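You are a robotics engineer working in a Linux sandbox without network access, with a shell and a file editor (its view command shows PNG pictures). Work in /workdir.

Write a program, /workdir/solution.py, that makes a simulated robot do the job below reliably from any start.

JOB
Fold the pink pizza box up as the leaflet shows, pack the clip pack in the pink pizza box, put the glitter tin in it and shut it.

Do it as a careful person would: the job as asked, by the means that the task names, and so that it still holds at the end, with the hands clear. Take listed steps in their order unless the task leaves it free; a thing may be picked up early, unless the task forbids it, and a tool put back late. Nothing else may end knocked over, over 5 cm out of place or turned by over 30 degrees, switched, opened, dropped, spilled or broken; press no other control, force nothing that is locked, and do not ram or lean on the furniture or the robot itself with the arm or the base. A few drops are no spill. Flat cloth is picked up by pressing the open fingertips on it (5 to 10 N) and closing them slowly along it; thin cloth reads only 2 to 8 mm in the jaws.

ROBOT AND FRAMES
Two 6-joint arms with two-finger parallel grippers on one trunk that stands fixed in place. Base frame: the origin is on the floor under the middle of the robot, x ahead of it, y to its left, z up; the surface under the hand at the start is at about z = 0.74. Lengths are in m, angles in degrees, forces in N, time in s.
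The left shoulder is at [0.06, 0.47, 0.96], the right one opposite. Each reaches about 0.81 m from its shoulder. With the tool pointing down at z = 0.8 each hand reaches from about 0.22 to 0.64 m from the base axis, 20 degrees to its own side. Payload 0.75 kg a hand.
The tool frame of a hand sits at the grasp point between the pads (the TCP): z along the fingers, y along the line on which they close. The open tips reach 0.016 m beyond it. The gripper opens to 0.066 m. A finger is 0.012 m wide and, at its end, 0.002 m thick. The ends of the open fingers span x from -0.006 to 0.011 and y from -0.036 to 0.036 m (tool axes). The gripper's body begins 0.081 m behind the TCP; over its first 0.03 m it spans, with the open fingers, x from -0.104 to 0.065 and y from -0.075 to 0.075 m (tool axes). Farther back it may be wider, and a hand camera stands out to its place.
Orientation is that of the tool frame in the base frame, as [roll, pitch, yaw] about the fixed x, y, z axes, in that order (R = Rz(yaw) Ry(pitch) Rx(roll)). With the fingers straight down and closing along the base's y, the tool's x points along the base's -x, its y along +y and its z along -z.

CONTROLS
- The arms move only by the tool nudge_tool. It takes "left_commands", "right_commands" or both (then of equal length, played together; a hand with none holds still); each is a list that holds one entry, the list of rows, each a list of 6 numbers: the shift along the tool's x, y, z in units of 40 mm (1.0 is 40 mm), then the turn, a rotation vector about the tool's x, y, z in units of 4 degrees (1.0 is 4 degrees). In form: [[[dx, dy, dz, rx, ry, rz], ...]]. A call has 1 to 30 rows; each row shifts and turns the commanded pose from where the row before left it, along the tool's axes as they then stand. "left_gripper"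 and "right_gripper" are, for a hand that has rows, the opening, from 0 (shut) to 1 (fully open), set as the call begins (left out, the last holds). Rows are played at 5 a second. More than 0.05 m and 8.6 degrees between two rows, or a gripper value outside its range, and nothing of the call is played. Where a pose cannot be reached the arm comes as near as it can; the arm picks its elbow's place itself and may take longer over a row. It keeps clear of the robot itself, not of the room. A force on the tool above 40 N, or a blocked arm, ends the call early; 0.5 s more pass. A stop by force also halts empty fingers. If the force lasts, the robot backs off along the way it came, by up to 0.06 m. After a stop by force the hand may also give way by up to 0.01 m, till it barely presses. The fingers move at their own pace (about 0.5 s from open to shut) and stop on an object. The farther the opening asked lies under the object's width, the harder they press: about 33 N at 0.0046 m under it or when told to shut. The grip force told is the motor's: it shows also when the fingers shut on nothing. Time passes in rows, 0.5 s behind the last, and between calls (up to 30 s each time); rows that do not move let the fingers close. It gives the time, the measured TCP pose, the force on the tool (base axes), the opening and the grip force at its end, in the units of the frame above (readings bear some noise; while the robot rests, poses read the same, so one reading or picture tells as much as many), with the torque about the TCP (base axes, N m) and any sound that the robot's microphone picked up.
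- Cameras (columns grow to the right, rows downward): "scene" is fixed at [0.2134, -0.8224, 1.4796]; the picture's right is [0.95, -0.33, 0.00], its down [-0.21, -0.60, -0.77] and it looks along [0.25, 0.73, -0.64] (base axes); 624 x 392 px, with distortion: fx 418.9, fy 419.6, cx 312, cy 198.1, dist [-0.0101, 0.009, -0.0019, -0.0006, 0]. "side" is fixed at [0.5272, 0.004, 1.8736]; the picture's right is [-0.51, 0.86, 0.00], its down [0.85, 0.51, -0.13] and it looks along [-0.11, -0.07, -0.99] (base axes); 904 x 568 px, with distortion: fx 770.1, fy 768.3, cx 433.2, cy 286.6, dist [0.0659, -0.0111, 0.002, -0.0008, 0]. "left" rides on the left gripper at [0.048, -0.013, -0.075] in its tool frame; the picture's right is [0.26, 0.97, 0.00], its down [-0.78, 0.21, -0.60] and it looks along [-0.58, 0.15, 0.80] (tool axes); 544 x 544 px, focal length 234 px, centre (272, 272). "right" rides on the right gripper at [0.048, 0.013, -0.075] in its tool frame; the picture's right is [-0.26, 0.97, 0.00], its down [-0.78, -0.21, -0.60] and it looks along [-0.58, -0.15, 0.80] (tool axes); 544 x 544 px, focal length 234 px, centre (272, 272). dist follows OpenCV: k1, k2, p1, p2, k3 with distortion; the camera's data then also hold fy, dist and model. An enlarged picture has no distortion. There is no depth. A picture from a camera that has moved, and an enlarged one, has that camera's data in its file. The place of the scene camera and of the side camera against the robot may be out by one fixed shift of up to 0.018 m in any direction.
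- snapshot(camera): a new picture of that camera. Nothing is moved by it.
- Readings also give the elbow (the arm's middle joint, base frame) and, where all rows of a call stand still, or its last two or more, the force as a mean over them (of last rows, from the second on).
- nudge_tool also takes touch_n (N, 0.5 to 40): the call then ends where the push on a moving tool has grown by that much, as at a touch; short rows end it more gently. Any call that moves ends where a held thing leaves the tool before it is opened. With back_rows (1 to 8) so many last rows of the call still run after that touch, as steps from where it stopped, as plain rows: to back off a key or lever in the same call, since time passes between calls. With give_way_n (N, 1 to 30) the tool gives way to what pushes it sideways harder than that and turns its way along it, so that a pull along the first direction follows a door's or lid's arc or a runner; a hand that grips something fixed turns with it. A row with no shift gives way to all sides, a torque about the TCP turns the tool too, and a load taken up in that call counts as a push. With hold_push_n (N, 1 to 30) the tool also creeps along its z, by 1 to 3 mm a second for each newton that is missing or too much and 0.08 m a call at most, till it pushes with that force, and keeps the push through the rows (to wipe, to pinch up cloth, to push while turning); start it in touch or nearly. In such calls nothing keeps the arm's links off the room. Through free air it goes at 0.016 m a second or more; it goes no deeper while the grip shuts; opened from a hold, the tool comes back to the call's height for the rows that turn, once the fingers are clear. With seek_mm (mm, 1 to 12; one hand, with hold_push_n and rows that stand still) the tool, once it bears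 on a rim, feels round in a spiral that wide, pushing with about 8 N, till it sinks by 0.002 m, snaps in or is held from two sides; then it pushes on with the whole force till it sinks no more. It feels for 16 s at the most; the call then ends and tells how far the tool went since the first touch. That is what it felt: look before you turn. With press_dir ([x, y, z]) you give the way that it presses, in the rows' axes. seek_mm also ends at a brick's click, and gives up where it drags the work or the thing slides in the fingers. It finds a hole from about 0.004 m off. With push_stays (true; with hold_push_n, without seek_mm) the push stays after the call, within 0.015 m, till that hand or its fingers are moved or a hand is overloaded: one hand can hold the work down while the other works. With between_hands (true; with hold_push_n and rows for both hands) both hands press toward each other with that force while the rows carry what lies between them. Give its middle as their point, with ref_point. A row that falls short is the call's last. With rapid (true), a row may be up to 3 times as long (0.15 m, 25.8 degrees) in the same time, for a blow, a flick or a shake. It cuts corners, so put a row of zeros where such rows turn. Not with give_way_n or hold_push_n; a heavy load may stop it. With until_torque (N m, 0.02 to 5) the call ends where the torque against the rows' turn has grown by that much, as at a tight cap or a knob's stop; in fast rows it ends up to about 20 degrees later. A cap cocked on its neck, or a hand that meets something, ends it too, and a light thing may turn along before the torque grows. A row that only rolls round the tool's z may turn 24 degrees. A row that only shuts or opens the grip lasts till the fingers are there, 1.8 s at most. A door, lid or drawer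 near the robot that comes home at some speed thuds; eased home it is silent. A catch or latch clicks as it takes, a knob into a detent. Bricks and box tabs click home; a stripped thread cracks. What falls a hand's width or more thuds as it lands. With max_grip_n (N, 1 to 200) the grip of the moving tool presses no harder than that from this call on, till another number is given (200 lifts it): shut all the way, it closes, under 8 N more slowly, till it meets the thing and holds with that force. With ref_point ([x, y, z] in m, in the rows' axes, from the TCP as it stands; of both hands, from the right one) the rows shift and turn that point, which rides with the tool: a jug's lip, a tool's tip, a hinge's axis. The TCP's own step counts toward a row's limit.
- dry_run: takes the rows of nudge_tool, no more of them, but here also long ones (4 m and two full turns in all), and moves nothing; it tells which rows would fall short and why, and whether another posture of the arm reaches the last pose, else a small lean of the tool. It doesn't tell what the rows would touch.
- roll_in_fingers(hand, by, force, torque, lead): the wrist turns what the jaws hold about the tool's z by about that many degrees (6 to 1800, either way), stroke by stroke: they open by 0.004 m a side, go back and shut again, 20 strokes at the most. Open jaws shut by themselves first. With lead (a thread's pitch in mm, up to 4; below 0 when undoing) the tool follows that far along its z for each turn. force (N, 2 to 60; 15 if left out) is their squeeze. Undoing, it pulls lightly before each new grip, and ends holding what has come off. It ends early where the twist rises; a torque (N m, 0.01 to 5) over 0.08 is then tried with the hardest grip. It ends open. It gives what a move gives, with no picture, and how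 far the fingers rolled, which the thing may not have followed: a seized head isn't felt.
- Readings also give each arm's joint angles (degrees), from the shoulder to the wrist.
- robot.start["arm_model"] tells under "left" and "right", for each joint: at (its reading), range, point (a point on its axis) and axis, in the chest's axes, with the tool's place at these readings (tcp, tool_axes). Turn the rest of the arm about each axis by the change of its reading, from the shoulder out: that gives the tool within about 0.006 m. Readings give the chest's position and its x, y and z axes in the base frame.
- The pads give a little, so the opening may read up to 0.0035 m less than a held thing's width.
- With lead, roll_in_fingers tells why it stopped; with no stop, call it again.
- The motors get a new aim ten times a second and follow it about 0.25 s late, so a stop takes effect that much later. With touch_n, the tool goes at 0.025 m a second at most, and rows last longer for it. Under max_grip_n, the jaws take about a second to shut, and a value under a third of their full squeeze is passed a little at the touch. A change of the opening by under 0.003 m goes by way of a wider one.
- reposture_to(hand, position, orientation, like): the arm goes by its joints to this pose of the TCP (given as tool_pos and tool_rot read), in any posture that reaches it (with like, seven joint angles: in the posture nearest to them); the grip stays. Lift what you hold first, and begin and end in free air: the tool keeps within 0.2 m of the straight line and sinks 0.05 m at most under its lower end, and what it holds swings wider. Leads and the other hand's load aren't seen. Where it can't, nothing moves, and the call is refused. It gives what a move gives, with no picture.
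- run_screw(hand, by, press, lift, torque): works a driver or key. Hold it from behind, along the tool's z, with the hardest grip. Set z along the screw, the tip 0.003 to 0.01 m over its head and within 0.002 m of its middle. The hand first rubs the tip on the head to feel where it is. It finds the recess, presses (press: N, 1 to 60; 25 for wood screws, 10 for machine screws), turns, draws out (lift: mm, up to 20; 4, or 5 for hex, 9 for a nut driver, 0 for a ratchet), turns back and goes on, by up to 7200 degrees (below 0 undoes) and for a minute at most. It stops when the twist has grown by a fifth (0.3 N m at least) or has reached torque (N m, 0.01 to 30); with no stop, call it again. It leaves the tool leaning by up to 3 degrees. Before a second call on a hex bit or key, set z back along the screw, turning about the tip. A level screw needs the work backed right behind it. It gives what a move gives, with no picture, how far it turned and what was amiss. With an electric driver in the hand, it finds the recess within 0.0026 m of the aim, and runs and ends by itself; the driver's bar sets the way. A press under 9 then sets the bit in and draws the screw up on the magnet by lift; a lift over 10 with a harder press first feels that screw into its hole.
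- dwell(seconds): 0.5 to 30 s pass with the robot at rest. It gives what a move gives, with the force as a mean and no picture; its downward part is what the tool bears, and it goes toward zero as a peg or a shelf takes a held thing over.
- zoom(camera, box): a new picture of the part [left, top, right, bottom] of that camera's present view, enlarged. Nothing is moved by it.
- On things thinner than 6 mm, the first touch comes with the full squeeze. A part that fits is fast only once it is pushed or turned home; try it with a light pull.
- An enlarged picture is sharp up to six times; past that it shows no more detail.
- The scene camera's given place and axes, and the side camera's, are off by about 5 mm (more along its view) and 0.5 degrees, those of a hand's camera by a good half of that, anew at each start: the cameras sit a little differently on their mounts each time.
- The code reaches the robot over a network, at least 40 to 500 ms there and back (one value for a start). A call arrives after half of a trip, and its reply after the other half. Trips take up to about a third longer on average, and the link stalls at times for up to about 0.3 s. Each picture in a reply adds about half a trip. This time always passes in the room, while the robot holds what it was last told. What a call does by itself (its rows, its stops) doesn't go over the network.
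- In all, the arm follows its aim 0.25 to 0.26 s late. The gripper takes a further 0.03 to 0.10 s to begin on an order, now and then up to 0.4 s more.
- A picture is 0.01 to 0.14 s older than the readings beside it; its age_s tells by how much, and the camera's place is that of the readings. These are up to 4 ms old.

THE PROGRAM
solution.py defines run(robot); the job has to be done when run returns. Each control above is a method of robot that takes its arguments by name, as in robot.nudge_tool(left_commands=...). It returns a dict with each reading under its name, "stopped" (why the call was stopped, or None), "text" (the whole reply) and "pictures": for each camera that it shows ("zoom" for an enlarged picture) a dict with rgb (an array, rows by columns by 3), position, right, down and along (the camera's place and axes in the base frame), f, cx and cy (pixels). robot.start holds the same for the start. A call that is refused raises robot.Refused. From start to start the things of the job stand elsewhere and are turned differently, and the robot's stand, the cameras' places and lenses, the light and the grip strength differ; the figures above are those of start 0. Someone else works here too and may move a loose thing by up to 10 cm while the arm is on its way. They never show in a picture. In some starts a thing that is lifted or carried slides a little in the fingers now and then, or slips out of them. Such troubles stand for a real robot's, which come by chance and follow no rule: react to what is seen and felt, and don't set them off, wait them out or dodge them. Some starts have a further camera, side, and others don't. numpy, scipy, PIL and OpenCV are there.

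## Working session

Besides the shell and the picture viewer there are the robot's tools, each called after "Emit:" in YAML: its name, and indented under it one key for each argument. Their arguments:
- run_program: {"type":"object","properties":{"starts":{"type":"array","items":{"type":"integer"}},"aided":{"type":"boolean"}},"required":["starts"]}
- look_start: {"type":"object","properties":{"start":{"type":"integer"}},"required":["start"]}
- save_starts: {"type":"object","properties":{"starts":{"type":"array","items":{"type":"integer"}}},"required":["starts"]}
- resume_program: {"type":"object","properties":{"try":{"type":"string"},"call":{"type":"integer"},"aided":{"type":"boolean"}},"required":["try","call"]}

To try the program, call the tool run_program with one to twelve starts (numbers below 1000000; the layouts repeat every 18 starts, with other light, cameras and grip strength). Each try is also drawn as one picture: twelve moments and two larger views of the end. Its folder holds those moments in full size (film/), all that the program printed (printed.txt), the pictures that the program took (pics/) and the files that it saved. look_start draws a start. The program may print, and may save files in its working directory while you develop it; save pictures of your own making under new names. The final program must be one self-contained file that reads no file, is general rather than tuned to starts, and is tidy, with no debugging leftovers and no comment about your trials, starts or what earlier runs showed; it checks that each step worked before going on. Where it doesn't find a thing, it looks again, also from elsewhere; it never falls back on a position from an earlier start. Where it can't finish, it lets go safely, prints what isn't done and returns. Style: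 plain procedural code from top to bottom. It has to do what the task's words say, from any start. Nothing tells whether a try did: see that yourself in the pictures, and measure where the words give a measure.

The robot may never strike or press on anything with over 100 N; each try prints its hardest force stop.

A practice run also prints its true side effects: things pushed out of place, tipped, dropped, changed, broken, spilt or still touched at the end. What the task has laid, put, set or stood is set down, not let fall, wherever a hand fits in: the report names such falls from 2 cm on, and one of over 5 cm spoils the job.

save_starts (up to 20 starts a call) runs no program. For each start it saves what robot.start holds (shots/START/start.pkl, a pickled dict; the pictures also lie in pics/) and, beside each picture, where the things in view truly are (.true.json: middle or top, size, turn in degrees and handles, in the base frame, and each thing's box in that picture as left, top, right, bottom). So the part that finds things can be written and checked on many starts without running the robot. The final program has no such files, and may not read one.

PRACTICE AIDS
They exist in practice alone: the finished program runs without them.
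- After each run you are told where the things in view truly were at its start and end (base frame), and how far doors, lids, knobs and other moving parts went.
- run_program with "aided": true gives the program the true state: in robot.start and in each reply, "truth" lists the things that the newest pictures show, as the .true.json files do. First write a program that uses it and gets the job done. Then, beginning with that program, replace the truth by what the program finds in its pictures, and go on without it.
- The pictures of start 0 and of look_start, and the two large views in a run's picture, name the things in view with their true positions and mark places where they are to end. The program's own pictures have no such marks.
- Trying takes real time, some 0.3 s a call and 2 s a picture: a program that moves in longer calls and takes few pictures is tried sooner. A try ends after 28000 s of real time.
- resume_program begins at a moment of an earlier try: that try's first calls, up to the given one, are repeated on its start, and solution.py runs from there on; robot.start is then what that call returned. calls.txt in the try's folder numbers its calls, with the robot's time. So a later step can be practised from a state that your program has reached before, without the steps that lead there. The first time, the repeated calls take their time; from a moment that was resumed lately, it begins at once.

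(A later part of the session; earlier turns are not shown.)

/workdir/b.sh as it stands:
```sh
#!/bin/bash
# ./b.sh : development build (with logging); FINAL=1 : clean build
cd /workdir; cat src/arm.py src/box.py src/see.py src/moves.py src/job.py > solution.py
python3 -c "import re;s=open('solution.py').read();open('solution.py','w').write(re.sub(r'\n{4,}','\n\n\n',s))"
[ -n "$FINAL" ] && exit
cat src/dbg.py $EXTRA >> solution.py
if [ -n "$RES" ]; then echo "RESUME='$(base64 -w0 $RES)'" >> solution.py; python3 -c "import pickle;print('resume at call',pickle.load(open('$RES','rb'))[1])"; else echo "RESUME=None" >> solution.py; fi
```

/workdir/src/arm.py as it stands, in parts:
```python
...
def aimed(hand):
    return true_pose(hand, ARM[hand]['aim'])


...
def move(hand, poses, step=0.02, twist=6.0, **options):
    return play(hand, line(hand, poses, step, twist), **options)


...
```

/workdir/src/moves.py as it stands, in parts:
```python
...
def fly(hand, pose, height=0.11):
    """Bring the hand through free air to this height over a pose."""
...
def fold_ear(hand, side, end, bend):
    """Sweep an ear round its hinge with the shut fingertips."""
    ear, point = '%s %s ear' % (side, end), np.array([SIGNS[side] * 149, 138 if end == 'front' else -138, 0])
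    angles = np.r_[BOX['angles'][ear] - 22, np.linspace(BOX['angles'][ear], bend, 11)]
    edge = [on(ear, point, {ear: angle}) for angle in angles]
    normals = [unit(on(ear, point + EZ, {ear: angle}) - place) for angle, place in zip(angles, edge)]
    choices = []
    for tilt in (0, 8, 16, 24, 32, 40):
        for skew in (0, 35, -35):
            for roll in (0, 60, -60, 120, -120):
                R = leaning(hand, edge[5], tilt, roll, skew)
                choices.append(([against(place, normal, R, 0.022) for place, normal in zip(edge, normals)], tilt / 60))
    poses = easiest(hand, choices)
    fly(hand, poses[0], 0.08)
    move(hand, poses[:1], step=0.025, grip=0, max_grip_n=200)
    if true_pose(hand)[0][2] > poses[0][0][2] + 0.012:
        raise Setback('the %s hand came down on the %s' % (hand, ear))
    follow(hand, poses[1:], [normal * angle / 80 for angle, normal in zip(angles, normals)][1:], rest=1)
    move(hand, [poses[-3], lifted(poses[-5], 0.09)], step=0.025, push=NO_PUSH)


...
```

```bash
cd /workdir && n=$(grep -n "Setback" runs/048_start240/log.txt | head -1 | cut -d: -f1); m=$(grep -n "CP back_wall" runs/048_start240/log.txt | head -1 | cut -d: -f1); sed -n "$m,$((n+45))p" runs/048_start240/log.txt | grep -v -E "^(ease_off|rise|release)" | cut -c1-140
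```

```text
CP back_wall 343 t462
hold_wall n344 t464 l 19,95,29 e-2,-2,-1 F-3,4,2 w8.3  B406,-105,-3
hold_wall n345 t465 l -1,101,29 e-2,-2,-1 F-4,5,15 w8.3  B406,-105,-3
stand_on n347 t468 r -1,-221,4 e-1,-1,-0 F-1,-1,7 w65.9 back=-0 lid=0 B406,-106,-3
stand_on n348 t469 r -1,-221,4 e-1,-1,-0 F-3,-1,19 w65.8  B406,-106,-3
stand_on n349 t470 r -1,-221,4 e-1,-1,-0 F-2,-1,17 w65.8  B406,-106,-3
SEEN n353 r 225/230 P405,-101,-2 d-1,5 back=-0(0) lid=1(-0) 0.4s
SEEN n355 r 156/159 P405,-101,-2 d-1,4  0.1s
bear n356 t478 r -117,-231,16 e-0,-1,1 F-0,1,1 w62.9  B406,-106,-3
bear n357 t479 r -117,-232,2 e-1,-2,-1 F-3,-2,20 w61.9  B406,-106,-3
first_stroke n358 t481 r -114,-232,2 e-1,-2,-1 F-11,-3,23 w48.1 nw=1 B406,-106,-3
first_stroke n359 t483 r -107,-232,16 e1,-2,-1 F-12,-4,24 w45.2 nw=43 B407,-105,-3
SEEN n365 r 182/189 P406,-101,-2 d-0,4 nw=16(17)~3 0.2s
bear n366 t491 r -112,-231,14 e-0,-1,-0 F-0,1,1 w65.8  B407,-105,-2
bear n367 t492 r -112,-232,2 e0,-2,-1 F-3,-3,26 w65.5  B407,-105,-2
stroke n368 t494 r -108,-232,2 e0,-2,-1 F-3,-4,22 w56.8  B407,-105,-3
stroke n369 t495 r -101,-232,18 e-4,-2,-0 F-7,-4,23 w40.9 nw=74 B407,-105,-2
SEEN n375 r 169/173 P407,-100,-1 d-0,3 nw=37(38) 0.2s
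bear n376 t504 r -106,-231,15 e-1,-1,1 F0,1,2 w66.1  B408,-104,-2
bear n377 t505 r -107,-232,2 e-1,-2,-1 F-2,0,20 w65.5  B408,-104,-2
stroke n378 t506 r -101,-232,3 e-0,-2,-0 F0,-1,17 w52.3 nw=40 B408,-105,-2
stroke n379 t508 r -87,-232,13 e-1,-2,-2 F-4,-3,21 w27.3 nw=112 B408,-105,-2
stroke n380 t509 r -83,-232,8 e-5,-2,-1 F-7,-2,22 w9.8 nw=147 B408,-105,-2
stroke n381 t511 r -82,-232,7 e-8,-2,1 F-10,-3,29 w8.2 nw=151 B408,-105,-2
SEEN n388 r 166/171 P410,-99,-0 d-1,4 nw=82(82) 0.2s
bear n389 t520 r -87,-231,15 e-2,-1,-0 F0,1,2 w52.1  B412,-103,-1
bear n390 t521 r -88,-232,2 e-2,-2,-1 F-4,-1,25 w51.3  B412,-103,-1
stroke n391 t523 r -81,-232,3 e0,-2,-1 F-2,-2,18 w36.8 nw=88 B412,-103,-1
stroke n392 t524 r -73,-232,13 e-0,-2,-2 F-2,-1,18 w26.7 nw=131 B412,-103,-1
stroke n393 t525 r -71,-232,9 e-4,-2,-2 F-6,-2,20 w14.5 nw=153 B412,-103,-1
stroke n394 t526 r -70,-232,7 e-6,-2,-1 F-9,-3,22 w8.8 nw=163 B412,-103,-1
SEEN n401 r 206/219 P413,-98,1 d-1,4 nw=90(91) 0.2s
hold_wall n402 t535 l -46,100,29 e1,-0,-1 F2,-5,-1 w8.4 top=82 B364,-105,-2
hold_wall n403 t536 l 2,102,28 e1,0,-2 F2,-4,3 w8.4  B363,-105,-2
SEEN n405 r 159/165 P361,-101,-1 d-1,4  0.1s
bear n406 t540 r 115,-231,16 e-1,-1,1 F1,-1,1 w63.2  B363,-105,-2
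bear n407 t541 r 115,-232,3 e-1,-2,-0 F-2,-0,25 w63.9  B363,-105,-2
first_stroke n408 t543 r 110,-232,3 e-2,-2,-0 F11,-0,18 w52.2 fw=2 B363,-104,-2
first_stroke n409 t545 r 98,-231,14 e-10,-1,-4 F-7,-4,29 w36.4 fw=0 B362,-104,-2
SEEN n414 r 156/160 P359,-100,-1 d-2,4 fw=3(0)~4 0.2s
bear n415 t551 r 115,-231,15 e-2,-1,-1 F0,-0,0 w62.8  B362,-104,-2
bear n416 t553 r 114,-231,3 e-2,-1,-1 F-3,-1,24 w62.9  B362,-103,-2
first_stroke n417 t554 r 112,-231,3 e-0,-1,-1 F12,1,19 w50.4  B362,-103,-2
first_stroke n418 t556 r 100,-231,14 e-7,-1,-4 F-1,-3,25 w36.3  B361,-103,-2
UNSEEN n423 r 170/176 P358,-100,-2 d-2,3 fw=6(0)~4 0.2s
SEEN n425 r 145/148 P357,-100,-2 d-2,3 fw=0(0) 0.2s
bear n427 t567 r 115,-232,15 e-1,-2,-0 F0,-0,1 w62.6  B360,-103,-3
bear n428 t568 r 115,-232,3 e-1,-2,-0 F-5,-2,20 w61.6  B360,-103,-3
first_stroke n429 t570 r 118,-232,3 e6,-2,-0 F15,2,20 w55.0  B360,-103,-3
first_stroke n430 t572 r 104,-232,14 e-4,-2,-4 F2,-3,27 w36.3  B359,-103,-3
SEEN n435 r 182/187 P355,-99,-3 d-2,3 fw=4(1)~4 0.2s
bear n436 t579 r 116,-230,15 e-1,0,-1 F1,1,2 w63.1  B358,-103,-4
bear n437 t580 r 116,-230,4 e-1,-0,0 F-2,-2,24 w63.3  B358,-103,-4
first_stroke n438 t582 r 111,-230,3 e-2,-0,-0 F11,1,21 w53.8  B358,-103,-4
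CUT n439 row 6 (right hand): the force on the tool passed its limit at 44 N (the re
first_stroke n440 t585 l 4,103,28 e-1,2,-2 F-1,2,7 w8.3  B358,-103,-4
first_stroke n440 t585 r 101,-230,15 e1,-0,0 F-0,0,1 w36.0  B358,-103,-4
SEEN n445 r 155/159 P355,-100,-3 d-2,3 fw=4(0)~4 0.2s
bear n446 t592 r 113,-232,14 e-3,-2,-1 F0,0,2 w62.7  B358,-103,-4
bear n447 t594 r 113,-233,3 e-3,-3,-0 F-3,-2,25 w63.1  B358,-103,-4
first_stroke n448 t595 r 111,-233,3 e-2,-3,-0 F11,1,18 w52.5 fw=2 B358,-103,-4
first_stroke n449 t597 r 99,-232,14 e-9,-2,-4 F-1,-4,22 w37.1 fw=0 B357,-103,-4
SEEN n454 r 157/159 P354,-100,-3 d-2,4 fw=4(0)~4 0.2s
bear n455 t604 r 114,-231,14 e-3,-1,-2 F1,-0,0 w62.8  B357,-104,-4
bear n456 t605 r 114,-231,3 e-3,-1,-1 F-0,0,22 w62.9  B357,-104,-4
first_stroke n457 t607 r 111,-231,3 e-2,-1,-1 F13,1,20 w51.6  B357,-104,-4
first_stroke n458 t609 r 101,-231,15 e-7,-1,-3 F3,-2,24 w39.8  B356,-104,-5
SEEN n463 r 165/167 P353,-100,-4 d-2,3 fw=7(0)~4 0.2s
bear n464 t616 r 111,-232,13 e-2,-2,-2 F1,-0,1 w65.4  B355,-104,-5
bear n465 t618 r 110,-233,2 e-3,-3,-1 F-6,-4,26 w64.4  B355,-104,-5
stroke n466 t619 r 110,-233,3 e1,-3,-1 F3,0,16 w60.5  B356,-104,-5
stroke n467 t621 r 97,-231,17 e-3,-1,-4 F-3,-2,23 w39.4 inner=98 B356,-105,-4
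SEEN n472 r 176/181 P352,-101,-4 d-2,3 fw=6(1)~4 0.2s
bear n473 t628 r 110,-232,13 e-3,-2,-2 F1,0,1 w65.8  B355,-104,-5
bear n474 t629 r 109,-233,3 e-4,-3,-1 F-5,-2,23 w65.1  B355,-104,-5
stroke n475 t630 r 109,-233,3 e0,-3,-1 F3,0,18 w61.3  B355,-105,-5
stroke n476 t633 r 97,-231,18 e-4,-1,-3 F2,1,20 w43.1  B356,-105,-4
SEEN n481 r 173/179 P352,-101,-4 d-2,3 fw=6(1)~4 0.2s
bear n482 t640 r 113,-231,15 e-3,-1,-1 F1,1,2 w62.8  B355,-105,-5
bear n483 t642 r 113,-232,3 e-3,-2,-1 F-5,-2,24 w61.7  B355,-105,-5
first_stroke n484 t644 r 115,-233,3 e2,-3,-0 F14,2,14 w52.4  B355,-105,-4
first_stroke n485 t647 r 100,-233,15 e-7,-3,-3 F3,-2,23 w40.1  B353,-105,-6
SEEN n490 r 176/186 P350,-101,-5 d-2,4 fw=4(1)~4 0.2s
bear n491 t654 r 114,-233,13 e-2,-3,-2 F1,-0,2 w62.8  B353,-105,-6
bear n492 t655 r 114,-233,4 e-2,-3,0 F-2,-1,25 w63.4  B353,-105,-6
first_stroke n493 t657 r 110,-233,3 e-3,-3,-0 F9,0,18 w55.5 fw=2 B353,-105,-6
first_stroke n494 t659 r 97,-232,14 e-10,-2,-4 F-9,-8,33 w36.0  B353,-105,-6
SEEN n499 r 157/163 P351,-101,-5 d-2,3 fw=6(1)~4 0.2s
bear n500 t666 r 111,-232,13 e-2,-2,-2 F0,1,1 w66.0  B353,-105,-5
bear n501 t667 r 111,-232,3 e-2,-2,-0 F-4,-3,22 w65.9  B353,-105,-5
stroke n502 t668 r 109,-232,3 e0,-2,-1 F3,0,19 w59.9  B353,-105,-5
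stroke n503 t670 r 96,-231,17 e-4,-1,-4 F-3,-1,22 w39.7  B354,-105,-5
UNSEEN n508 r 174/183 P351,-102,-5 d-2,3 fw=7(1)~4 0.2s
SEEN n510 r 148/148 P351,-102,-5 d-2,3 fw=1(1) 0.2s
bear n512 t681 r 116,-231,14 e-0,-1,-1 F0,1,1 w62.6  B353,-105,-5
bear n513 t682 r 116,-231,3 e-0,-1,-0 F-1,-1,22 w62.6  B353,-105,-5
first_stroke n514 t684 r 111,-231,3 e-2,-1,-0 F12,1,17 w52.5  B353,-105,-5
first_stroke n515 t686 r 104,-231,18 e-4,-1,0 F6,-2,24 w48.0 fw=47 B353,-105,-6
SEEN n520 r 141/144 P350,-102,-5 d-2,3 fw=19(19)~3 0.2s
bear n521 t693 r 111,-230,16 e-0,0,1 F1,0,1 w66.0  B353,-105,-5
bear n522 t694 r 109,-231,2 e-2,-1,-1 F-3,-1,22 w65.6  B353,-105,-5
stroke n523 t696 r 107,-231,3 e-0,-1,-0 F3,1,13 w56.7 fw=20 B353,-106,-5
stroke n524 t698 r 96,-233,16 e1,-3,-2 F7,1,12 w35.7 fw=28 B349,-105,-7
SEEN n529 r 148/156 P346,-101,-7 d-2,3 fw=29(28) 0.2s
bear n530 t705 r 108,-231,14 e0,-1,-1 F1,0,1 w66.0  B349,-105,-8
bear n531 t706 r 107,-232,2 e-1,-2,-0 F0,-1,21 w66.1  B349,-105,-7
stroke n532 t708 r 103,-232,2 e-2,-2,-1 F1,0,16 w56.5  B349,-105,-7
stroke n533 t710 r 91,-234,14 e2,-4,-2 F7,1,11 w27.7 fw=34 B344,-105,-10
stroke n534 t711 r 84,-234,8 e2,-4,-2 F7,-0,12 w9.8  B344,-105,-10
stroke n535 t712 r 81,-235,5 e3,-5,-2 F6,-1,14 w0.7  B344,-105,-10
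SEEN n541 r 127/137 P341,-101,-9 d-2,4 fw=34(33) 0.2s
bear n542 t720 r 106,-230,15 e-1,-0,0 F1,0,1 w65.6  B344,-105,-10
bear n543 t722 r 105,-231,2 e-1,-1,-1 F-1,-1,23 w65.6  B344,-105,-10
stroke n544 t723 r 102,-231,3 e-0,-1,-0 F2,0,13 w54.0 fw=35 B344,-105,-10
stroke n545 t725 r 88,-234,14 e2,-4,-1 F7,1,11 w26.8 fw=88 nw=96 B339,-104,-12
stroke n546 t726 r 81,-234,7 e1,-4,-2 F5,-1,13 w7.0 fw=119 B339,-104,-12
stroke n547 t728 r 79,-234,6 e3,-4,-0 F6,-0,15 w2.2 fw=129 B339,-105,-12
SEEN n553 r 138/143 P346,-102,-7 d-1,4 fw=70(71) 0.2s
bear n554 t736 r 89,-231,15 e-1,-1,0 F1,0,0 w60.9  B347,-106,-7
bear n555 t738 r 89,-232,2 e-1,-2,-1 F2,-1,19 w60.6 lid=0 B347,-106,-7
stroke n556 t739 r 81,-232,2 e-4,-2,-1 F-1,-1,20 w45.9 fw=74 B347,-106,-7
stroke n557 t741 r 72,-231,16 e-3,-1,-2 F-3,-0,24 w35.1 fw=123 B348,-107,-7
stroke n558 t742 r 70,-231,10 e1,-1,-2 F4,1,17 w17.5 fw=151 B348,-107,-7
stroke n559 t743 r 68,-231,8 e4,-1,-0 F8,1,15 w8.8 fw=165 B348,-107,-7
SEEN n565 r 138/143 P344,-102,-7 d-1,4 fw=88(88) 0.2s
bear n566 t751 r 81,-231,15 e-3,-1,-0 F1,-0,1 w48.1  B346,-106,-8
bear n567 t753 r 80,-232,3 e-4,-2,-1 F1,-2,22 w48.0  B346,-106,-8
stroke n568 t754 r 77,-232,2 e-2,-2,-1 F1,-1,16 w41.7 fw=90 B346,-106,-8
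stroke n569 t756 r 69,-231,14 e-4,-1,-1 F-4,-1,22 w30.8 fw=131 B347,-106,-8
stroke n570 t757 r 66,-231,10 e-3,-1,-2 F2,1,17 w16.6 fw=156 B347,-106,-8
stroke n571 t758 r 66,-231,8 e1,-1,-1 F4,-0,18 w10.0 fw=165 B346,-106,-8
SEEN n577 r 137/140 P343,-102,-8 d-1,3 fw=94(94) 0.2s
!! Setback at the lid's wings and flap: the far wing does not stay up.
!!   run > wings_and_flap > crease
SEEN n585 r 333/336 P343,-103,-8 d-1,3 back=-1(0) lid=1(-0) 0.4s
open_jaws n587 t777 l -57,133,175 e-2,1,-3 F-1,2,-1 w65.9  B345,-106,-8
SEEN n588 l 207/207 P345,-104,-8 d0,2  0.1s
hold_wall n590 t781 l -0,104,28 e-0,1,-2 F-1,1,1 w49.9  B345,-106,-8
hold_wall n591 t782 l 1,103,28 e1,-0,-2 F-1,2,1 w8.3  B345,-108,-8
hold_wall n592 t784 l 4,108,29 e-1,-1,-1 F-3,3,1 w8.3  B361,-104,-2
hold_wall n593 t784 l -2,102,28 e-2,-1,-2 F-1,1,13 w8.3 lid=-1 B361,-104,-2
SEEN n595 r 75/80 P360,-100,-1 d-1,4  0.1s
bear n596 t788 r -21,-379,16 e-1,-0,1 F-0,0,0 w63.2  B361,-104,-2
bear n597 t789 r -22,-379,3 e-2,-1,-0 F-1,-1,19 w62.6  B361,-104,-2
first_stroke n598 t791 r -21,-376,2 e-1,-2,-1 F-3,-9,30 w46.8 lid=-0 B361,-104,-2
first_stroke n599 t793 r -21,-371,16 e-1,-2,-2 F-0,-12,23 w44.1 flap=41 B361,-104,-2
SEEN n605 r 86/87 P360,-100,-1 d-1,4 flap=18(16)~3 0.2s
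bear n606 t801 r -21,-373,14 e-1,0,-0 F1,-0,1 w65.5  B361,-104,-2
bear n607 t802 r -21,-373,2 e-1,-0,-1 F-1,-2,20 w65.3  B361,-104,-2
stroke n608 t804 r -21,-369,3 e-1,1,-0 F-0,-0,24 w55.9  B361,-104,-2
stroke n609 t806 r -21,-365,18 e-1,-8,0 F0,-8,24 w39.5 flap=70 B361,-104,-2
SEEN n615 r 81/83 P360,-100,-1 d-1,4 flap=37(36) 0.2s
bear n616 t814 r -20,-367,15 e0,-0,-0 F0,1,1 w65.7  B361,-104,-2
bear n617 t816 r -22,-367,2 e-2,-0,-1 F-0,-2,19 w65.8  B361,-104,-2
stroke n618 t817 r -22,-361,2 e-2,2,-1 F-1,0,25 w52.3 flap=40 B361,-104,-2
stroke n619 t819 r -22,-346,13 e-2,1,-2 F-2,-0,19 w26.1 flap=113 B361,-104,-2
stroke n620 t820 r -23,-345,9 e-3,-3,-1 F-2,-4,21 w12.2 flap=134 B361,-104,-2
SEEN n627 r 78/81 P360,-100,-1 d-1,3 flap=71(71) 0.2s
```

```bash
cd /workdir && n=$(grep -n "CP inner_wall" runs/048_start245/log.txt | head -1 | cut -d: -f1); m=$(grep -n "CP front_wall" runs/048_start245/log.txt | head -1 | cut -d: -f1); sed -n "$m,${n}p" runs/048_start245/log.txt | cut -c1-150
```

```text
CP front_wall 232 t339
hold_wall n233 t342 r 104,71,31 e-2,2,-1 F-2,-2,1 w2.2  B341,-102,0
hold_wall n234 t343 r 101,-28,31 e-1,2,-1 F-2,-2,17 w2.2  B341,-102,0
release n235 t344 r 96,-31,19 e-5,-1,-13 F-0,-0,-2 w65.9 far=85 B341,-102,0
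release n236 t345 r 100,-48,59 e-2,0,-3 F3,2,-2 w65.9  B341,-102,0
rise n237 t346 r 101,-49,108 e-1,-1,-2 F0,0,-3 w65.9  B341,-102,0
stand_on n239 t350 r 0,-46,6 e0,-1,-1 F-3,-1,3 w65.9  B342,-102,0
stand_on n240 t350 r 0,-46,5 e0,-1,-2 F-2,-2,16 w65.9  B342,-102,0
stand_on n241 t351 r 1,-46,5 e1,-1,-2 F0,1,20 w65.9  B342,-102,0
SEEN n243 l 230/237 P337,-99,1 d-4,2 front=36(36) top=1(1)~5 inner=1(1)~6 0.4s
roll_front n245 t357 l 1,225,41 e1,-1,-2 F-2,1,2 w49.9  B342,-102,0
roll_front n246 t359 l -0,110,66 e-0,4,-3 F-2,6,5 w49.8 ffe=91 front=91 inner=13 nfe=91 top=19 B342,-102,0
roll_front n247 t360 l -1,101,59 e-1,1,-1 F-1,4,6 w50.2 top=36 B342,-102,0
roll_front n248 t362 l -1,98,54 e-1,-1,-1 F-1,4,6 w50.4 ffe=94 top=50 B342,-102,0
roll_front n249 t363 l -2,97,51 e-2,-2,-1 F2,-1,8 w28.8 ffe=95 inner=10 top=58 B342,-102,0
roll_front n250 t364 l -2,98,34 e-2,-2,-2 F-2,3,14 w29.2 far=91 ffe=93 front=89 inner=17 near=90 top=98 B342,-102,0
roll_front n251 t366 l -3,92,34 e-3,-2,-2 F-2,2,4 w40.4 inner=15 B342,-102,0
roll_front n252 t368 l -2,92,30 e-2,-2,2 F-3,6,9 w35.6 front=90 inner=29 B342,-102,0
roll_front n253 t369 l -1,93,26 e-1,-1,9 F-3,3,3 w30.6 ffe=92 inner=36 B342,-102,0
seat_tabs n254 t371 l 1,98,23 e1,1,11 F-7,13,17 w20.2 inner=58 B342,-102,0
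seat_tabs n255 t372 l 2,99,23 e2,1,10 F-1,4,10 w18.9 inner=59 nfe=90 B342,-102,0
seat_tabs n256 t374 l 1,98,21 e1,-1,10 F-7,12,16 w21.3 ffe=90 B342,-102,0
seat_tabs n257 t376 l 2,98,22 e2,1,9 F-3,5,11 w19.2 inner=60 B342,-102,0
seat_tabs n258 t377 l 2,98,20 e2,-1,9 F-6,11,14 w21.8 far=90 top=96 B342,-102,0
seat_tabs n259 t379 l 2,99,22 e2,2,7 F-0,3,8 w18.3 front=89 inner=64 B342,-102,0
seat_tabs n260 t381 l 2,98,18 e2,-1,7 F-5,10,10 w22.0 front=90 inner=70 top=90 B342,-102,0
seat_tabs n261 t383 l 3,99,21 e3,2,6 F0,3,6 w17.8 front=89 inner=73 near=89 B342,-102,0
seat_tabs n262 t386 l 3,99,17 e3,-0,6 F-4,8,10 w21.3 far=89 ffe=92 front=91 inner=79 nfe=92 top=84 B342,-102,0
seat_tabs n263 t388 l 3,101,18 e3,3,3 F0,1,1 w14.5 ffe=90 front=89 inner=96 nfe=90 top=75 B342,-102,0
seat_tabs n264 t390 l 3,102,15 e3,1,4 F-5,12,7 w16.8 ffe=91 front=91 inner=99 nfe=92 top=72 B342,-102,0
seat_tabs n265 t391 l 3,101,13 e3,2,2 F4,-4,7 w15.8 ffe=90 front=89 inner=97 nfe=90 top=74 B342,-102,0
!! Setback at the inner wall and its tabs: the left hand has no hold on the front.
!!   run > inner_wall > roll_front > seat_tabs > check_hold
release n266 t393 l 1,101,13 e1,1,2 F-1,3,-0 w65.9 far=85 ffe=88 front=58 inner=55 near=87 nfe=88 top=57 B342,-102,0
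release n267 t394 l -0,97,42 e-0,1,-5 F-1,-2,-3 w65.9 front=63 B342,-102,0
rise n268 t395 l 1,95,107 e1,-1,-3 F1,-2,-2 w65.9 front=52 B342,-102,0
rise n269 t397 l 0,96,133 e0,-1,-2 F3,-4,-1 w65.9  B342,-102,0
rise n271 t401 r 1,-50,110 e-0,0,0 F-0,1,-2 w65.9  B340,-105,0
rise n272 t402 r 1,-51,134 e-0,-1,-2 F-1,1,-3 w65.9  B340,-105,0
SEEN n275 l 184/250 P337,-102,0 d-3,2 front=33(52) top=45(56)~6 inner=63(54)~7 1.7s
stand_on n277 t411 r -0,-45,7 e-0,-0,-0 F-1,-1,2 w65.9  B340,-105,0
stand_on n278 t412 r 1,-45,5 e1,0,-2 F-0,-2,14 w65.9  B340,-105,0
stand_on n279 t413 r 1,-45,5 e1,-0,-2 F-1,-3,26 w65.9  B340,-105,0
SEEN n281 l 153/230 P337,-103,0 d-3,2 front=30(52) top=45(56)~6 inner=64(54)~6 1.6s
TIGHT left roll_front 5 room 8 ease 0.52
roll_front n283 t420 l -0,142,40 e-0,2,-1 F-1,2,1 w62.3  B340,-105,0
roll_front n284 t422 l 1,88,60 e1,0,-2 F-2,4,2 w62.4 ffe=89 front=86 inner=54 top=55 B340,-105,0
roll_front n285 t423 l 2,101,44 e2,2,-8 F1,2,3 w27.9 front=81 top=57 B341,-106,-1
roll_front n286 t425 l -1,101,27 e-1,1,-9 F1,-1,6 w29.3 far=89 front=87 inner=77 near=89 top=72 B341,-106,-1
roll_front n287 t427 l -4,95,30 e-4,1,-6 F-1,3,1 w40.1 front=84 inner=64 top=67 B341,-106,-1
roll_front n288 t429 l -3,94,23 e-3,-0,-5 F-1,4,2 w34.1 front=86 inner=73 top=72 B341,-106,-1
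roll_front n289 t431 l -3,94,15 e-3,-1,-2 F2,-3,0 w29.7 front=88 inner=75 top=76 B341,-106,-1
seat_tabs n290 t433 l -2,99,16 e-2,2,5 F-7,13,12 w18.2 ffe=92 front=91 inner=86 nfe=92 top=79 B342,-106,-1
seat_tabs n291 t435 l -1,101,16 e-1,2,3 F-3,2,2 w12.5 ffe=90 front=89 inner=102 nfe=90 top=72 B342,-106,-1
seat_tabs n292 t437 l -1,101,15 e-1,-1,3 F-5,9,8 w13.3 ffe=91 front=90 inner=104 nfe=91 top=69 B342,-106,-1
seat_tabs n293 t438 l -1,102,14 e-1,0,1 F1,-1,3 w10.6 ffe=90 inner=108 nfe=90 B342,-106,-1
NOTE n294  heard: click, click
seat_tabs n294 t440 l -1,103,13 e-1,1,1 F-5,8,5 w9.3 inner=100 top=80 B342,-106,-1
seat_tabs n295 t441 l -1,103,12 e-1,-0,0 F2,-5,6 w9.4  B342,-106,-1
release n296 t443 l -1,104,11 e-1,1,-1 F2,-4,-2 w30.5 inner=99 B342,-106,-1
release n297 t444 l -7,101,46 e-1,0,-0 F0,-2,-1 w30.5  B342,-106,-1
rise n298 t445 l -7,101,107 e-2,1,-3 F-0,-1,-2 w30.5  B342,-106,-1
rise n299 t447 r -2,-43,109 e-2,1,-1 F1,1,-2 w65.8  B338,-109,-1
rise n300 t448 r -2,-44,122 e-3,1,-1 F-0,0,-2 w65.8  B338,-109,-1
rise n302 t451 l -6,101,114 e-1,0,-4 F0,-1,-2 w30.5  B338,-109,-1
open_jaws n304 t454 l -45,141,167 e-2,1,-11 F0,-1,-2 w66.0  B338,-109,-1
SEEN n305 l 205/210 P335,-107,-0 d-3,1 front=89(90) top=81(80)~8 inner=98(99)~8 0.3s
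CP inner_wall 305 t454
```

```bash
cd /workdir && python3 - <<'E'
s=open('src/moves.py').read()
old="""    fly(hand, poses[0], 0.08)
    move(hand, poses[:1], step=0.025, grip=0, max_grip_n=200)
    if true_pose"""
new="""    move(hand, [aimed(hand)], grip=0, max_grip_n=200)
    fly(hand, poses[0], 0.08)
    move(hand, poses[:1], step=0.025)
    if true_pose"""
assert s.count(old)==1
open('src/moves.py','w').write(s.replace(old,new))
E
./b.sh; ls shots | head -30 | tr '\n' ' '; for n in 0 5; do WARN=1 OUT=/tmp/f$n timeout 500 python3 tools/fake.py $n 2>&1 | tail -4 & done; wait
grep -h "^fold_ear" runs/04[578]_start*/log.txt | awk '{print $6, $8}' | awk 'NR%3==1' | tr '\n' ' ' | cut -c1-2500
```

```text
0 1 10 100 101 102 103 104 105 106 107 108 109 11 110 111 112 113 114 115 116 117 12 121 13 139 14 15 16 17 The box is folded, packed and shut.
fake ok t=706 calls=502
stroke:943>crease>side_walls right table 24; ease_off:956>stroke>crease>side_walls right table 25; roll_front:1093>inner_wall left card 11; roll_front:1093>inner_wall hands 29; fly:750>press_tabs>inner_wall hands 18; press_tabs:1136>inner_wall hands 12; press_tabs:1137>inner_wall hands 14; press_tabs:1138>inner_wall hands 12; press_tabs:1141>inner_wall hands 25; stand_on:813>lay_lid_down>wings_and_flap right card 10; stand_on:814>lay_lid_down>wings_and_flap right card 10; stand_on:815>lay_lid_down>wings_and_flap right card 10; stroke:943>crease>wings_and_flap right table 23; ease_off:956>stroke>crease>wings_and_flap right table 23; stow:1293>clip_pack left leaflet -8; stow:1297>clip_pack left leaflet -8; stow:1293>glitter_tin left leaflet -48; stow:1297>glitter_tin left leaflet -44; stow:1300>glitter_tin left leaflet -31; stow:1300>glitter_tin left card 11; release:765>stow>glitter_tin left card 11; shut_lid:1223>lid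 right card 1; shut_lid:1225>lid right card 1; shut_lid:1232>lid hands 26; shut_lid:1233>lid hands 28 TIGHT right press_tabs 28 room 7 ease 1.00

fake ok t=738 calls=527
stroke:943>crease>side_walls right table 12; ease_off:956>stroke>crease>side_walls right table 19; stroke:943>crease>side_walls right card 10; roll_front:1093>inner_wall left card 11; roll_front:1093>inner_wall hands 29; fly:750>press_tabs>inner_wall hands 18; press_tabs:1136>inner_wall hands 12; press_tabs:1137>inner_wall hands 14; press_tabs:1138>inner_wall hands 12; press_tabs:1141>inner_wall hands 25; stand_on:813>lay_lid_down>wings_and_flap right card 10; stand_on:814>lay_lid_down>wings_and_flap right card 10; stand_on:815>lay_lid_down>wings_and_flap right card 10; stroke:943>crease>wings_and_flap right table 23; ease_off:956>stroke>crease>wings_and_flap right table 23; stow:1293>clip_pack left leaflet -41; stow:1297>clip_pack left leaflet -41; stow:1300>clip_pack left leaflet -29; stow:1300>glitter_tin left card 11; release:765>stow>glitter_tin left card 11; shut_lid:1223>lid right card 1; shut_lid:1225>lid right card 1; shut_lid:1232>lid hands 26; shut_lid:1233>lid hands 28 TIGHT right hold_wall 3 room 3 ease 1.00
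TIGHT right press_tabs 28 room 7 ease 1.00

e-0,2,-1 w0.3 e2,2,-2 w0.0 e1,-0,-0 w0.0 e0,-1,-2 w0.2 e-0,2,-1 w0.2 e-2,2,-4 w0.1 e-0,0,-1 w0.1 e-1,-1,0 w0.1 e1,1,-2 w0.0 e0,2,-5 w0.2 e-2,-1,1 w0.1 e-1,0,-2 w0.2 e0,1,-2 w0.1 e-2,-0,-2 w0.0 e-2,-0,1 w0.0 e0,1,-0 w0.2 e0,1,-2 w0.0 e-1,2,-3 w0.0 e1,-0,-1 w0.0 e-0,-1,1 w0.0 e-0,0,-2 w0.1 e-0,0,-0 w0.0 e-1,1,-2 w0.1 e-1,-0,1 w0.1 e1,2,-1 w0.0 e-2,1,-3 w0.0 e-1,0,-1 w0.1 e1,-0,0 w0.1 e0,1,-1 w0.1 e-1,1,-2 w0.0 e-2,0,-1 w0.0 e1,-1,0 w0.0 e1,1,-1 w0.0 e1,1,-3 w0.0 e-1,-0,-2 w0.0 e-1,-1,-0 w0.0 e1,0,-2 w0.0 e1,1,-4 w0.0 e-2,1,-2 w0.3 e-1,-0,-2 w0.1 e-1,1,-1 w0.1 e0,2,-5 w0.0 e-2,-0,-1 w0.0 e-1,-2,-0 w0.1 e0,2,0 w0.2 e-0,2,-3 w0.5 e-0,0,-0 w0.0 e-1,-2,-1 w0.0 e0,0,-2 w0.0 e-0,1,-3 w0.0 e-1,-0,-2 w0.0 e2,-0,-1 w0.0 e0,2,-2 w0.0 e-0,1,-3 w0.0 e-2,-0,-1 w0.0 e0,-0,-1 w0.2 e0,1,-1 w0.0 e-1,0,-4 w0.2 e-1,-0,-2 w0.0 e-0,-1,0 w0.0 e-1,1,-3 w0.0 e-1,2,-3 w0.1 e-1,1,-2 w0.0 e-1,0,1 w0.1 e0,2,-2 w0.0 e-0,2,-3 w0.1 e-1,-0,-0 w0.1 e-1,-1,1 w0.0 e1,1,-1 w0.2 e-0,2,-3 w0.0 e-1,1,-2 w0.0 e-1,-1,-2 w0.0 e1,1,-1 w0.2 e1,2,-3 w0.1 e-1,1,-0 w0.0 e-0,-1,-1 w0.1 e0,1,-2 w0.0 e-2,1,-4 w0.3 e-3,1,0 w0.1 e-1,-1,-1 w0.1 e0,2,-3 w0.0 e1,3,-3 w0.2 e0,-1,-1 w0.1 e-0,-1,-0 w0.0 e0,1,-1 w0.1 e-1,-1,-2 w0.0 e-1,0,-1 w0.0 e0,0,1 w0.0 e-1,3,-2 w0.2 e-2,2,-3 w0.1 e-1,-1,-0 w0.2 e-1,-1,0 w0.0 e0,2,-2 w0.0 e-0,1,-4 w0.1 e-2,-0,-1 w0.0 e-0,-3,-0 w0.0 e-0,2,-1 w0.4 e-2,2,-2 w0.0 e-0,1,-1 w0.0 e-1,-0,-1 w0.2 e-1,3,-1 w0.0 e0,2,-2 w0.1 e-2,-0,-1 w0.1 e-0,-3,1 w0.0 e-2,1,-3 w0.1 e0,0,-2 w0.1 e-0,1,-1 w0.0 e-1,0,-1 w0.1 e0,1,-2 w0.0 e-1,1,-3 w0.0 e-2,1,-1 w0.1 e-1,-1,-0 w0.0 e-0,1,-3 w0.1 e-2,0,-2 w0.0 e-3,-1,-1 w0.1 e0,-1,1 w0.0 e-0,2,-3 w0.0 e-1,1,-3 w0.0 e-1,0,-1 w0.0 e0,-1,1 w0.0 e-0,1,-2 w0.1 e-2,1,-4 w0.0 e0,-0,-1 w0.0 e1,-2,0 w0.1 e0,1,-1 w0.2 e2,4,-0 w10.1 e-1,1,-5 w0.0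 e-1,-0,-0 w0.0 e-1,-2,0 w0.3 e-0,2,-2 w0.0 e-2,0,-3 w0.0 e-1,-1,-1 w0.0 e-0,-1,-1 w0.1 
```

```bash
cd /workdir && cat src/see.py
```

```text
def card_shapes():
    """Each panel as a convex solid (planes, and which of them are pink) and as points along its outline (mm)."""
    outlines = {name: np.array(panel[3], np.float32) for name, panel in PANELS.items()}
    solids, borders = {}, {}

    def sides(outline):
        sense = np.sign(cv2.contourArea(outline, True))
        return [(a, b, sense * unit([b[1] - a[1], a[0] - b[0], 0])) for a, b in zip(outline, np.roll(outline, -1, 0))]

    for name, outline in outlines.items():
        planes, points = [(0, 0, 1, 3, True), (0, 0, -1, 0, True)], []
        for a, b, out in sides(cv2.convexHull(outline[outline[:, 1] < 211])[:, 0]):
            beyond = tuple(map(float, (a + b) / 2 + out[:2] * 0.5))
            hinge = any(cv2.pointPolygonTest(outlines[other], beyond, False) > 0 for other in outlines if other != name)
            planes.append((*out, out[:2] @ a, hinge))
        for a, b, _ in sides(outline):
            length = np.linalg.norm(b - a)
            if length > 8:
                points += [(*(a + (b - a) * s / length), 0, *(b - a) / length, 0) for s in np.linspace(3, length - 3, int(length / 6) + 1)]
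        solids[name], borders[name] = np.array(planes, float), np.array(points, float)
    return solids, borders


SOLIDS, BORDERS = card_shapes()
# Brightness from which a picture is washed out, so that pink cannot be told from white.
GLARE = 260
# Where each camera sees its own open fingers: the pixels that were dark in all its pictures.
FINGERS = dict.fromkeys(HANDS, True)


def camera_pose(hand, shot):
    """Calibrated place and axes (right, down and along, as columns) of the camera that took a picture."""
    (p, R), (p2, R2), mount = chain(hand, shot['q'])[:2], true_pose(hand, shot['q']), ARM[hand]['mount']
    axes = np.column_stack([shot[key] for key in ('right', 'down', 'along')])
    return p2 + R2 @ (R.T @ (shot['position'] - p) + mount[:3]), R2 @ turn(mount[3:]) @ R.T @ axes


def develop(hand, picture):
    """A picture with its camera's pose and three layers: pinkness, brightness and what the black arms hide."""
    shot = dict(picture, q=ARM[hand]['q'].copy(), hand=hand)
    rgb = cv2.GaussianBlur(np.asarray(picture['rgb'], np.float32), (0, 0), 0.6)
    pink, light = rgb @ np.float32([0.6, -1, 0.4]), rgb.mean(2) + 10
    dark = light < 0.42 * np.percentile(light, 75)
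    FINGERS[hand] = FINGERS[hand] & dark
    arms = np.uint8(FINGERS[hand] | dark & (pink < 0.12 * light))
    hidden = cv2.dilate(cv2.morphologyEx(arms, cv2.MORPH_OPEN, np.ones((7, 7))), np.ones((3, 3)))
    shot.update(layers=np.dstack([pink, light, 1 - np.float32(hidden)]), camera=camera_pose(hand, shot))
    return shot


def take_picture(hand):
    return develop(hand, WORLD['robot'].snapshot(camera=hand)['pictures'][hand])


def project(shot, camera, points):
    seen = (points - camera[0]) @ camera[1]
    return shot['f'] * seen[..., :2] / np.maximum(seen[..., 2:], 1e-4) + [shot['cx'] - 0.5, shot['cy'] - 0.5]


def sample(image, pixels):
    return cv2.remap(image, np.float32(pixels.clip(-9, 9999)), None, cv2.INTER_LINEAR)


def pink_votes(shot, pixels):
    """From 1 where the picture is pink to -1 where it is not; 0 where that cannot be seen."""
    pink, light, clear = np.moveaxis(sample(shot['layers'], pixels), 2, 0)
    return np.clip(pink / (light + 1) * 20 - 1.5, -1, 1) * clear * np.float32(np.where(light < GLARE, 1, 0.3))


def rays_through(shot, camera, pixels):
    return np.c_[(pixels - [shot['cx'] - 0.5, shot['cy'] - 0.5]) / shot['f'], np.ones(len(pixels))] @ camera[1].T


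def cast(placed, origin, rays):
    """How far each ray goes till it meets the card, and whether it meets pink there and not a cut edge."""
    depth, pink = np.full(len(rays), np.inf), np.zeros(len(rays), bool)
    for name, (M, t) in placed.items():
        normals = SOLIDS[name][:, :3] @ M.T * 1e6
        slope = normals @ rays.T + 1e-9
        reach = (SOLIDS[name][:, 3] - normals @ (origin - t))[:, None] / slope
        entries = np.where(slope < 0, reach, -np.inf)
        first = entries.max(0)
        hit = (first > 0) & (first < np.minimum(depth, np.where(slope > 0, reach, np.inf).min(0)))
        depth[hit], pink[hit] = first[hit], SOLIDS[name][entries[:, hit].argmax(0), 4] > 0
    return depth, pink


def outline_in(shot, camera, placed, names):
    """Points where pink card should end in a picture: their panel, flat place, pixel and the way out of the pink."""
    panel, flat, points, alongs = [], [], [], []
    for name in names:
        M, t = placed[name]
        for level in (0, 3):
            panel.append(np.full(len(BORDERS[name]), list(PANELS).index(name)))
            flat.append(BORDERS[name][:, :3] + [0, 0, level])
            points.append(flat[-1] @ M.T + t)
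            alongs.append(BORDERS[name][:, 3:] @ M.T)
    panel, flat, points, alongs = map(np.concatenate, (panel, flat, points, alongs))
    pixels = project(shot, camera, points)
    keep = sample(shot['layers'], pixels[None])[0, :, 2] > 0.99
    panel, flat, points, alongs, pixels = panel[keep], flat[keep], points[keep], alongs[keep], pixels[keep]
    normals = (project(shot, camera, points + alongs) - pixels)[:, ::-1] * [1, -1]
    normals /= np.linalg.norm(normals, axis=1)[:, None] + 1e-12
    probes = np.vstack([pixels + normals * k for k in (-2.2, -0.4, 0.4, 2.2)])
    depth, pink = cast(placed, camera[0], rays_through(shot, camera, probes))
    depth, pink = depth.reshape(4, -1), pink.reshape(4, -1)
    keep = ((np.abs(depth[1:3].min(0) - (points - camera[0]) @ camera[1][:, 2]) < 0.006)
            & (pink[0] == pink[1]) & (pink[1] != pink[2]) & (pink[2] == pink[3]))
    return panel[keep], flat[keep], pixels[keep], (normals * np.where(pink[0], 1, -1)[:, None])[keep]


def find_edges(shot, pixels, normals, span):
    """Along each normal, the offset of the best step from pink to anything else, and whether there is one."""
    if not len(pixels):
        return np.zeros(0), np.zeros(0, bool)
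    offsets = np.arange(-span - 3, span + 3.1, 0.5)
    pink, light, clear = np.moveaxis(sample(shot['layers'], pixels[:, None] + normals[:, None] * offsets[:, None]), 2, 0)
    tint = pink / (light + 1)
    inside, outside = tint[:, 1:-11], np.minimum(tint[:, 9:-3], tint[:, 11:-1])
    fall = pink[:, 4:-8] - pink[:, 8:-4]
    good = (inside > 0.045) & (outside < np.minimum(0.6 * inside, 0.14)) & (clear[:, 12:] > 0.5) & (fall > 0.2 * pink[:, 1:-11])
    best = np.argmax(good * fall / (1 + (offsets[6:-6] / span) ** 2), 1).clip(1, fall.shape[1] - 2)
    before, peak, after = (fall[np.arange(len(best)), best + k] for k in (-1, 0, 1))
    fine = np.clip((before - after) / np.minimum(before - 2 * peak + after, -1e-3), -2, 2) / 4
    return offsets[6:-6][best] + fine, good[np.arange(len(best)), best]


def fit(shot, pose, angles, spread, spans, start=None, skip=()):
    """Match the box to a picture. The unknowns are changes of its pose (3), of the camera (6) and of the hinges."""
    def state(x):
        changed = {name: angles[name] + change for name, change in zip(HINGES, x[9:])}
        return pose + x[:3], changed, (shot['camera'][0] + x[3:6], turn(x[6:9]) @ shot['camera'][1])

    def pixels_at(x):
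        here, changed, camera = state(x)
        M, t = (np.array(part)[panel] for part in zip(*frames(here, changed).values()))
        return project(shot, camera, np.einsum('nij,nj->ni', M, flat) + t)

    x = np.zeros(len(spread)) if start is None else start.copy()
    for span in spans:
        here, changed, camera = state(x)
        panel, flat, pixels, normals = outline_in(shot, camera, frames(here, changed), [n for n in PANELS if n not in skip])
        offsets, found = find_edges(shot, pixels, normals, span)
        J = np.column_stack([((pixels_at(x + step * 1e-3) - pixels) * normals).sum(1) * 1e3 for step in np.diag(spread)])
        change = np.zeros(len(x))
        for scale in np.geomspace(span / 2, max(0.6, span / 6), 8):
            weights = found / (1 + ((offsets - J @ change) / scale) ** 2) ** 2 / max(1.5, span / 2) ** 2
            H = (J.T * weights) @ J + np.eye(len(x))
            change = np.linalg.solve(H, (J.T * weights) @ offsets - x / spread)
        x += change * spread
    matched = found & (np.abs(offsets - J @ change) < 1.5)
    expected = matched | (sample(shot['layers'], np.vstack([pixels - 3 * normals, [0, 0]])[None])[0, :-1, 1] < GLARE)
    here, changed, camera = state(x)
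    return {'x': x, 'pose': here, 'angles': changed, 'camera': camera, 'covariance': np.linalg.inv(H) * np.outer(spread, spread),
            'matched': np.bincount(panel[matched], minlength=len(PANELS)), 'expected': np.bincount(panel[expected], minlength=len(PANELS))}


def family(name):
    """A panel and all that hang on it."""
    return [name] + [member for child in PANELS if PANELS[child][0] == name for member in family(child)]


def best_guess(shot, seen, guesses):
    """Of several settings of some hinges, the one at which the card's outline and area match the picture best."""
    grid = np.mgrid[2:shot['rgb'].shape[1]:7, 2:shot['rgb'].shape[0]:7].reshape(2, -1).T
    camera, votes, scores = seen['camera'], pink_votes(shot, grid[None])[0], []
    for guess in guesses:
        placed = frames(seen['pose'], {**seen['angles'], **guess})
        offsets, found = find_edges(shot, *outline_in(shot, camera, placed, PANELS)[2:], 4)
        area = votes @ cast(placed, camera[0], rays_through(shot, camera, grid))[1]
        scores.append(np.sum(found / (1 + (offsets / 2) ** 2) - 0.3) + 0.4 * area)
    return guesses[int(np.argmax(scores))]


def track(shot, groups, slack):
    """Fit the box as last seen to a picture; each group holds guesses for hinges that may have moved."""
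    angles, loose = dict(BOX['angles']), [name for guesses in groups for name in guesses[0]]
    spread = np.r_[slack, slack, 4 * slack, [0.0007] * 3, [0.003] * 3,
                   [8 if name in loose else 2 if abs(angles[name]) > 3 else 0.4 for name in HINGES]]
    wide, skip = 8 + 1500 * slack, [member for name in loose for member in family(name)]
    best, usual = None, (wide, wide / 2, 5)
    for slide, spans in ((0, usual), (0, (5, 3)), (0, (2 * wide, *usual)), (-0.02, usual), (0.02, usual)):
        pose = BOX['pose'] + way(slide, 0, 0)
        seen = fit(shot, pose, angles, spread, spans, skip=skip if len(spans) < 4 else ())
        for guesses in groups:
            for name, angle in best_guess(shot, seen, guesses).items():
                angles[name] = seen['angles'][name] = angle
                seen['x'][9 + HINGES.index(name)] = 0
        seen = fit(shot, pose, angles, spread, (8, 5, 3, 3), start=seen['x'])
        seen['share'] = seen['matched'].sum() / (seen['expected'].sum() + 5)
        if best is None or seen['share'] > best['share'] + 0.06 * bool(slide):
            best = seen
        if best['share'] > 0.85:
            break
    return best


def update_box(shot, groups, slack):
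    """Take over what a picture shows of the box. True if it fits the model and shows the first group of hinges."""
    def clear(names):
        places = [9 + HINGES.index(name) for name in names]
        return np.linalg.eigvalsh(seen['covariance'][np.ix_(places, places)])[0] < 4 ** 2

    seen = track(shot, groups, slack)
    if seen['share'] < 0.65 or seen['matched'].sum() < 40:
        return False
    BOX['pose'] = seen['pose']
    for names in [[name] for name in HINGES] + [guesses[0] for guesses in groups]:
        if clear(names):
            BOX['angles'].update({name: seen['angles'][name] for name in names})
    return not groups or clear(groups[0][0])


def swing(name, low, high):
    """A group of guesses for one hinge."""
    return [{name: angle} for angle in range(low, high + 1, 6)]


def plane(xs, ys, height):
    return np.stack(np.meshgrid(xs, ys, [TABLE + height]), -1)[:, :, 0]


def search(shots):
    """Coarse pose of the box anywhere on the table: where its shape covers the pink best."""
    xs, ys, reach = np.arange(-0.4, 1.25, 0.006), np.arange(-1.1, 0.9, 0.006), np.arange(-75, 76) * 0.006
    votes = np.mean([pink_votes(shot, project(shot, shot['camera'], plane(xs, ys, 0))) for shot in shots], 0)
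    pose, origin = BOX['pose'], shots[0]['camera'][0]
    for _ in range(2):
        rays = (plane(reach, reach, 0).reshape(-1, 3) @ turn([0, 0, pose[2]]).T + [pose[0], pose[1], 0]) - origin
        shape = np.float32(np.isfinite(cast(frames(pose, BOX['angles']), origin, rays)[0])).reshape(len(reach), -1)
        shape = 2 * shape - cv2.dilate(shape, np.ones((11, 11)))
        found = []
        for yaw in range(-90, 91, 3):
            turned = cv2.warpAffine(shape, cv2.getRotationMatrix2D((75, 75), -yaw, 1), shape.shape)
            _, score, _, (i, j) = cv2.minMaxLoc(cv2.matchTemplate(votes, turned, cv2.TM_CCORR))
            found.append((score, xs[i + 75], ys[j + 75], np.radians(yaw)))
        pose = np.array(max(found)[1:])
    return pose


def calibrate(shots):
    """Fit each arm's joint offsets, its camera's mount and the blank's pose to pictures of the flat blank.

    Gives the number of pictures that agree with the result, for the hand that has fewer of them."""
    spread, measured = np.r_[[1e-6] * 3, [0.02] * 3, [0.1] * 3, [1e-3] * 14], []
    for shot in shots:
        shot['camera'] = camera_pose(shot['hand'], shot)
        seen = fit(shot, BOX['pose'], BOX['angles'], spread, (45, 30, 20, 12, 8, 5, 3, 3))
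        if seen['matched'].sum() > max(60, 0.7 * seen['expected'].sum()):
            noise = seen['covariance'][3:9, 3:9] * 0.05 + np.diag([0.0004] * 3 + [0.001] * 3) ** 2
            measured.append((shot, seen['camera'], np.linalg.inv(np.linalg.cholesky(noise))))
    if len(measured) < 6:
        return 0
    prior = np.r_[np.tile(np.repeat([0.03, 0.003, 0.005, 0.002, 0.003], [6, 3, 3, 3, 3]), 2), 0.05, 0.05, 0.1]

    def misfit(x):
        for hand, part in zip(HANDS, np.split(x[:36] * prior[:36], 2)):
            ARM[hand].update(offset=part[:6], mount=part[6:12], foot=part[12:])
        shift, spin, errors = np.r_[x[36:38] * prior[36:38], 0], turn([0, 0, x[38] * prior[38]]), [x]
        for shot, (position, axes), weight in measured:
            p, R = camera_pose(shot['hand'], shot)
            errors.append(weight @ np.r_[p - at(0, 0, 0) - shift - spin @ (position - at(0, 0, 0)), turn_of(R @ (spin @ axes).T)])
        return np.hstack(errors)

    x = least_squares(misfit, np.zeros(39), loss='soft_l1', f_scale=2).x
    errors = np.sqrt(np.mean(misfit(x)[39:].reshape(-1, 6) ** 2, 1))
    BOX['pose'] = BOX['pose'] + x[36:] * prior[36:]
    return min(sum(error < 2 and shot['hand'] == hand for error, (shot, _, _) in zip(errors, measured)) for hand in HANDS)


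# Half the size of its top (mm), and its print as discs: place along the thing, radius and colour.
GOODS = {'clip pack': ((55, 25), [(0, 70, (205, 222, 212)), (-17.5, 12.5, (155, 125, 200)), (11, 12.5, (230, 232, 228)),
                                  (39.5, 12.5, (220, 118, 152))]),
         'glitter tin': ((26, 26), [(0, 25, (225, 180, 200)), (7, 8.5, (205, 70, 120))])}


def tints(rgb):
    return np.float32(rgb) @ np.float32([[0, 1, 0], [0.9, -1.5, 0.6], [-1, 0, 1]]).T


def drawing(name, yaw, pitch):
    """What a thing's top looks like from above, and the part of the drawing that it and its rim fill."""
    (length, width), discs = GOODS[name]
    reach = np.arange(-(length + 10) // pitch, (length + 10) // pitch + 1) * pitch
    along, across = np.moveaxis((np.stack(np.meshgrid(reach, reach, [0]), -1)[:, :, 0] @ about(EZ, yaw))[..., :2], 2, 0)
    image = np.full(along.shape + (3,), 95.0)
    for place, radius, colour in discs:
        inside = np.minimum(radius - np.hypot(along - place, across), np.minimum(length - np.abs(along), width - np.abs(across)))
        image += np.clip(inside / pitch / 1.5 + 0.5, 0, 1)[..., None] * (colour - image)
    rim = (np.abs(along) < length + 3) & (np.abs(across) < width + 3) & (np.hypot(along, across) < discs[0][1] + 3)
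    return tints(image), np.float32(rim)


def find_good(shot, name, centre, radius, least=0.6):
    """The middle and the heading of a thing whose print matches at least this well within this distance of a point, or None."""
    yaws = np.arange(0, 360, 8 if name == 'clip pack' else 30)
    for pitch in (3, 1):
        reach = np.arange(-radius - 0.07, radius + 0.07, pitch / 1000)
        pixels = project(shot, shot['camera'], plane(centre[0] + reach, centre[1] + reach, 0.0235))
        top, near, found = tints(sample(shot['rgb'], pixels)), np.uint8(np.abs(reach) <= radius), []
        for yaw in yaws:
            image, rim = drawing(name, yaw, pitch)
            image = (image - np.average(image, (0, 1), np.dstack([rim] * 3))) * rim[..., None]
            sums, squares = (cv2.filter2D(layer, -1, rim) for layer in (top, (top ** 2).sum(2)))
            match = sum(cv2.filter2D(top[..., k], -1, image[..., k]) for k in range(3))
            power = np.abs(squares - (sums ** 2).sum(2) / rim.sum()) + 300 * rim.sum()
            _, score, _, (i, j) = cv2.minMaxLoc(match / np.sqrt(power * (image ** 2).sum()), np.outer(near, near))
            found.append((score, centre[0] + reach[i], centre[1] + reach[j], yaw))
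        score, *centre, yaw = max(found)
        radius, yaws = 0.01, yaw + (yaws[1] - yaws[0]) * np.linspace(-1, 1, 11)
    return (np.r_[centre, TABLE], yaw) if score > least else None
```

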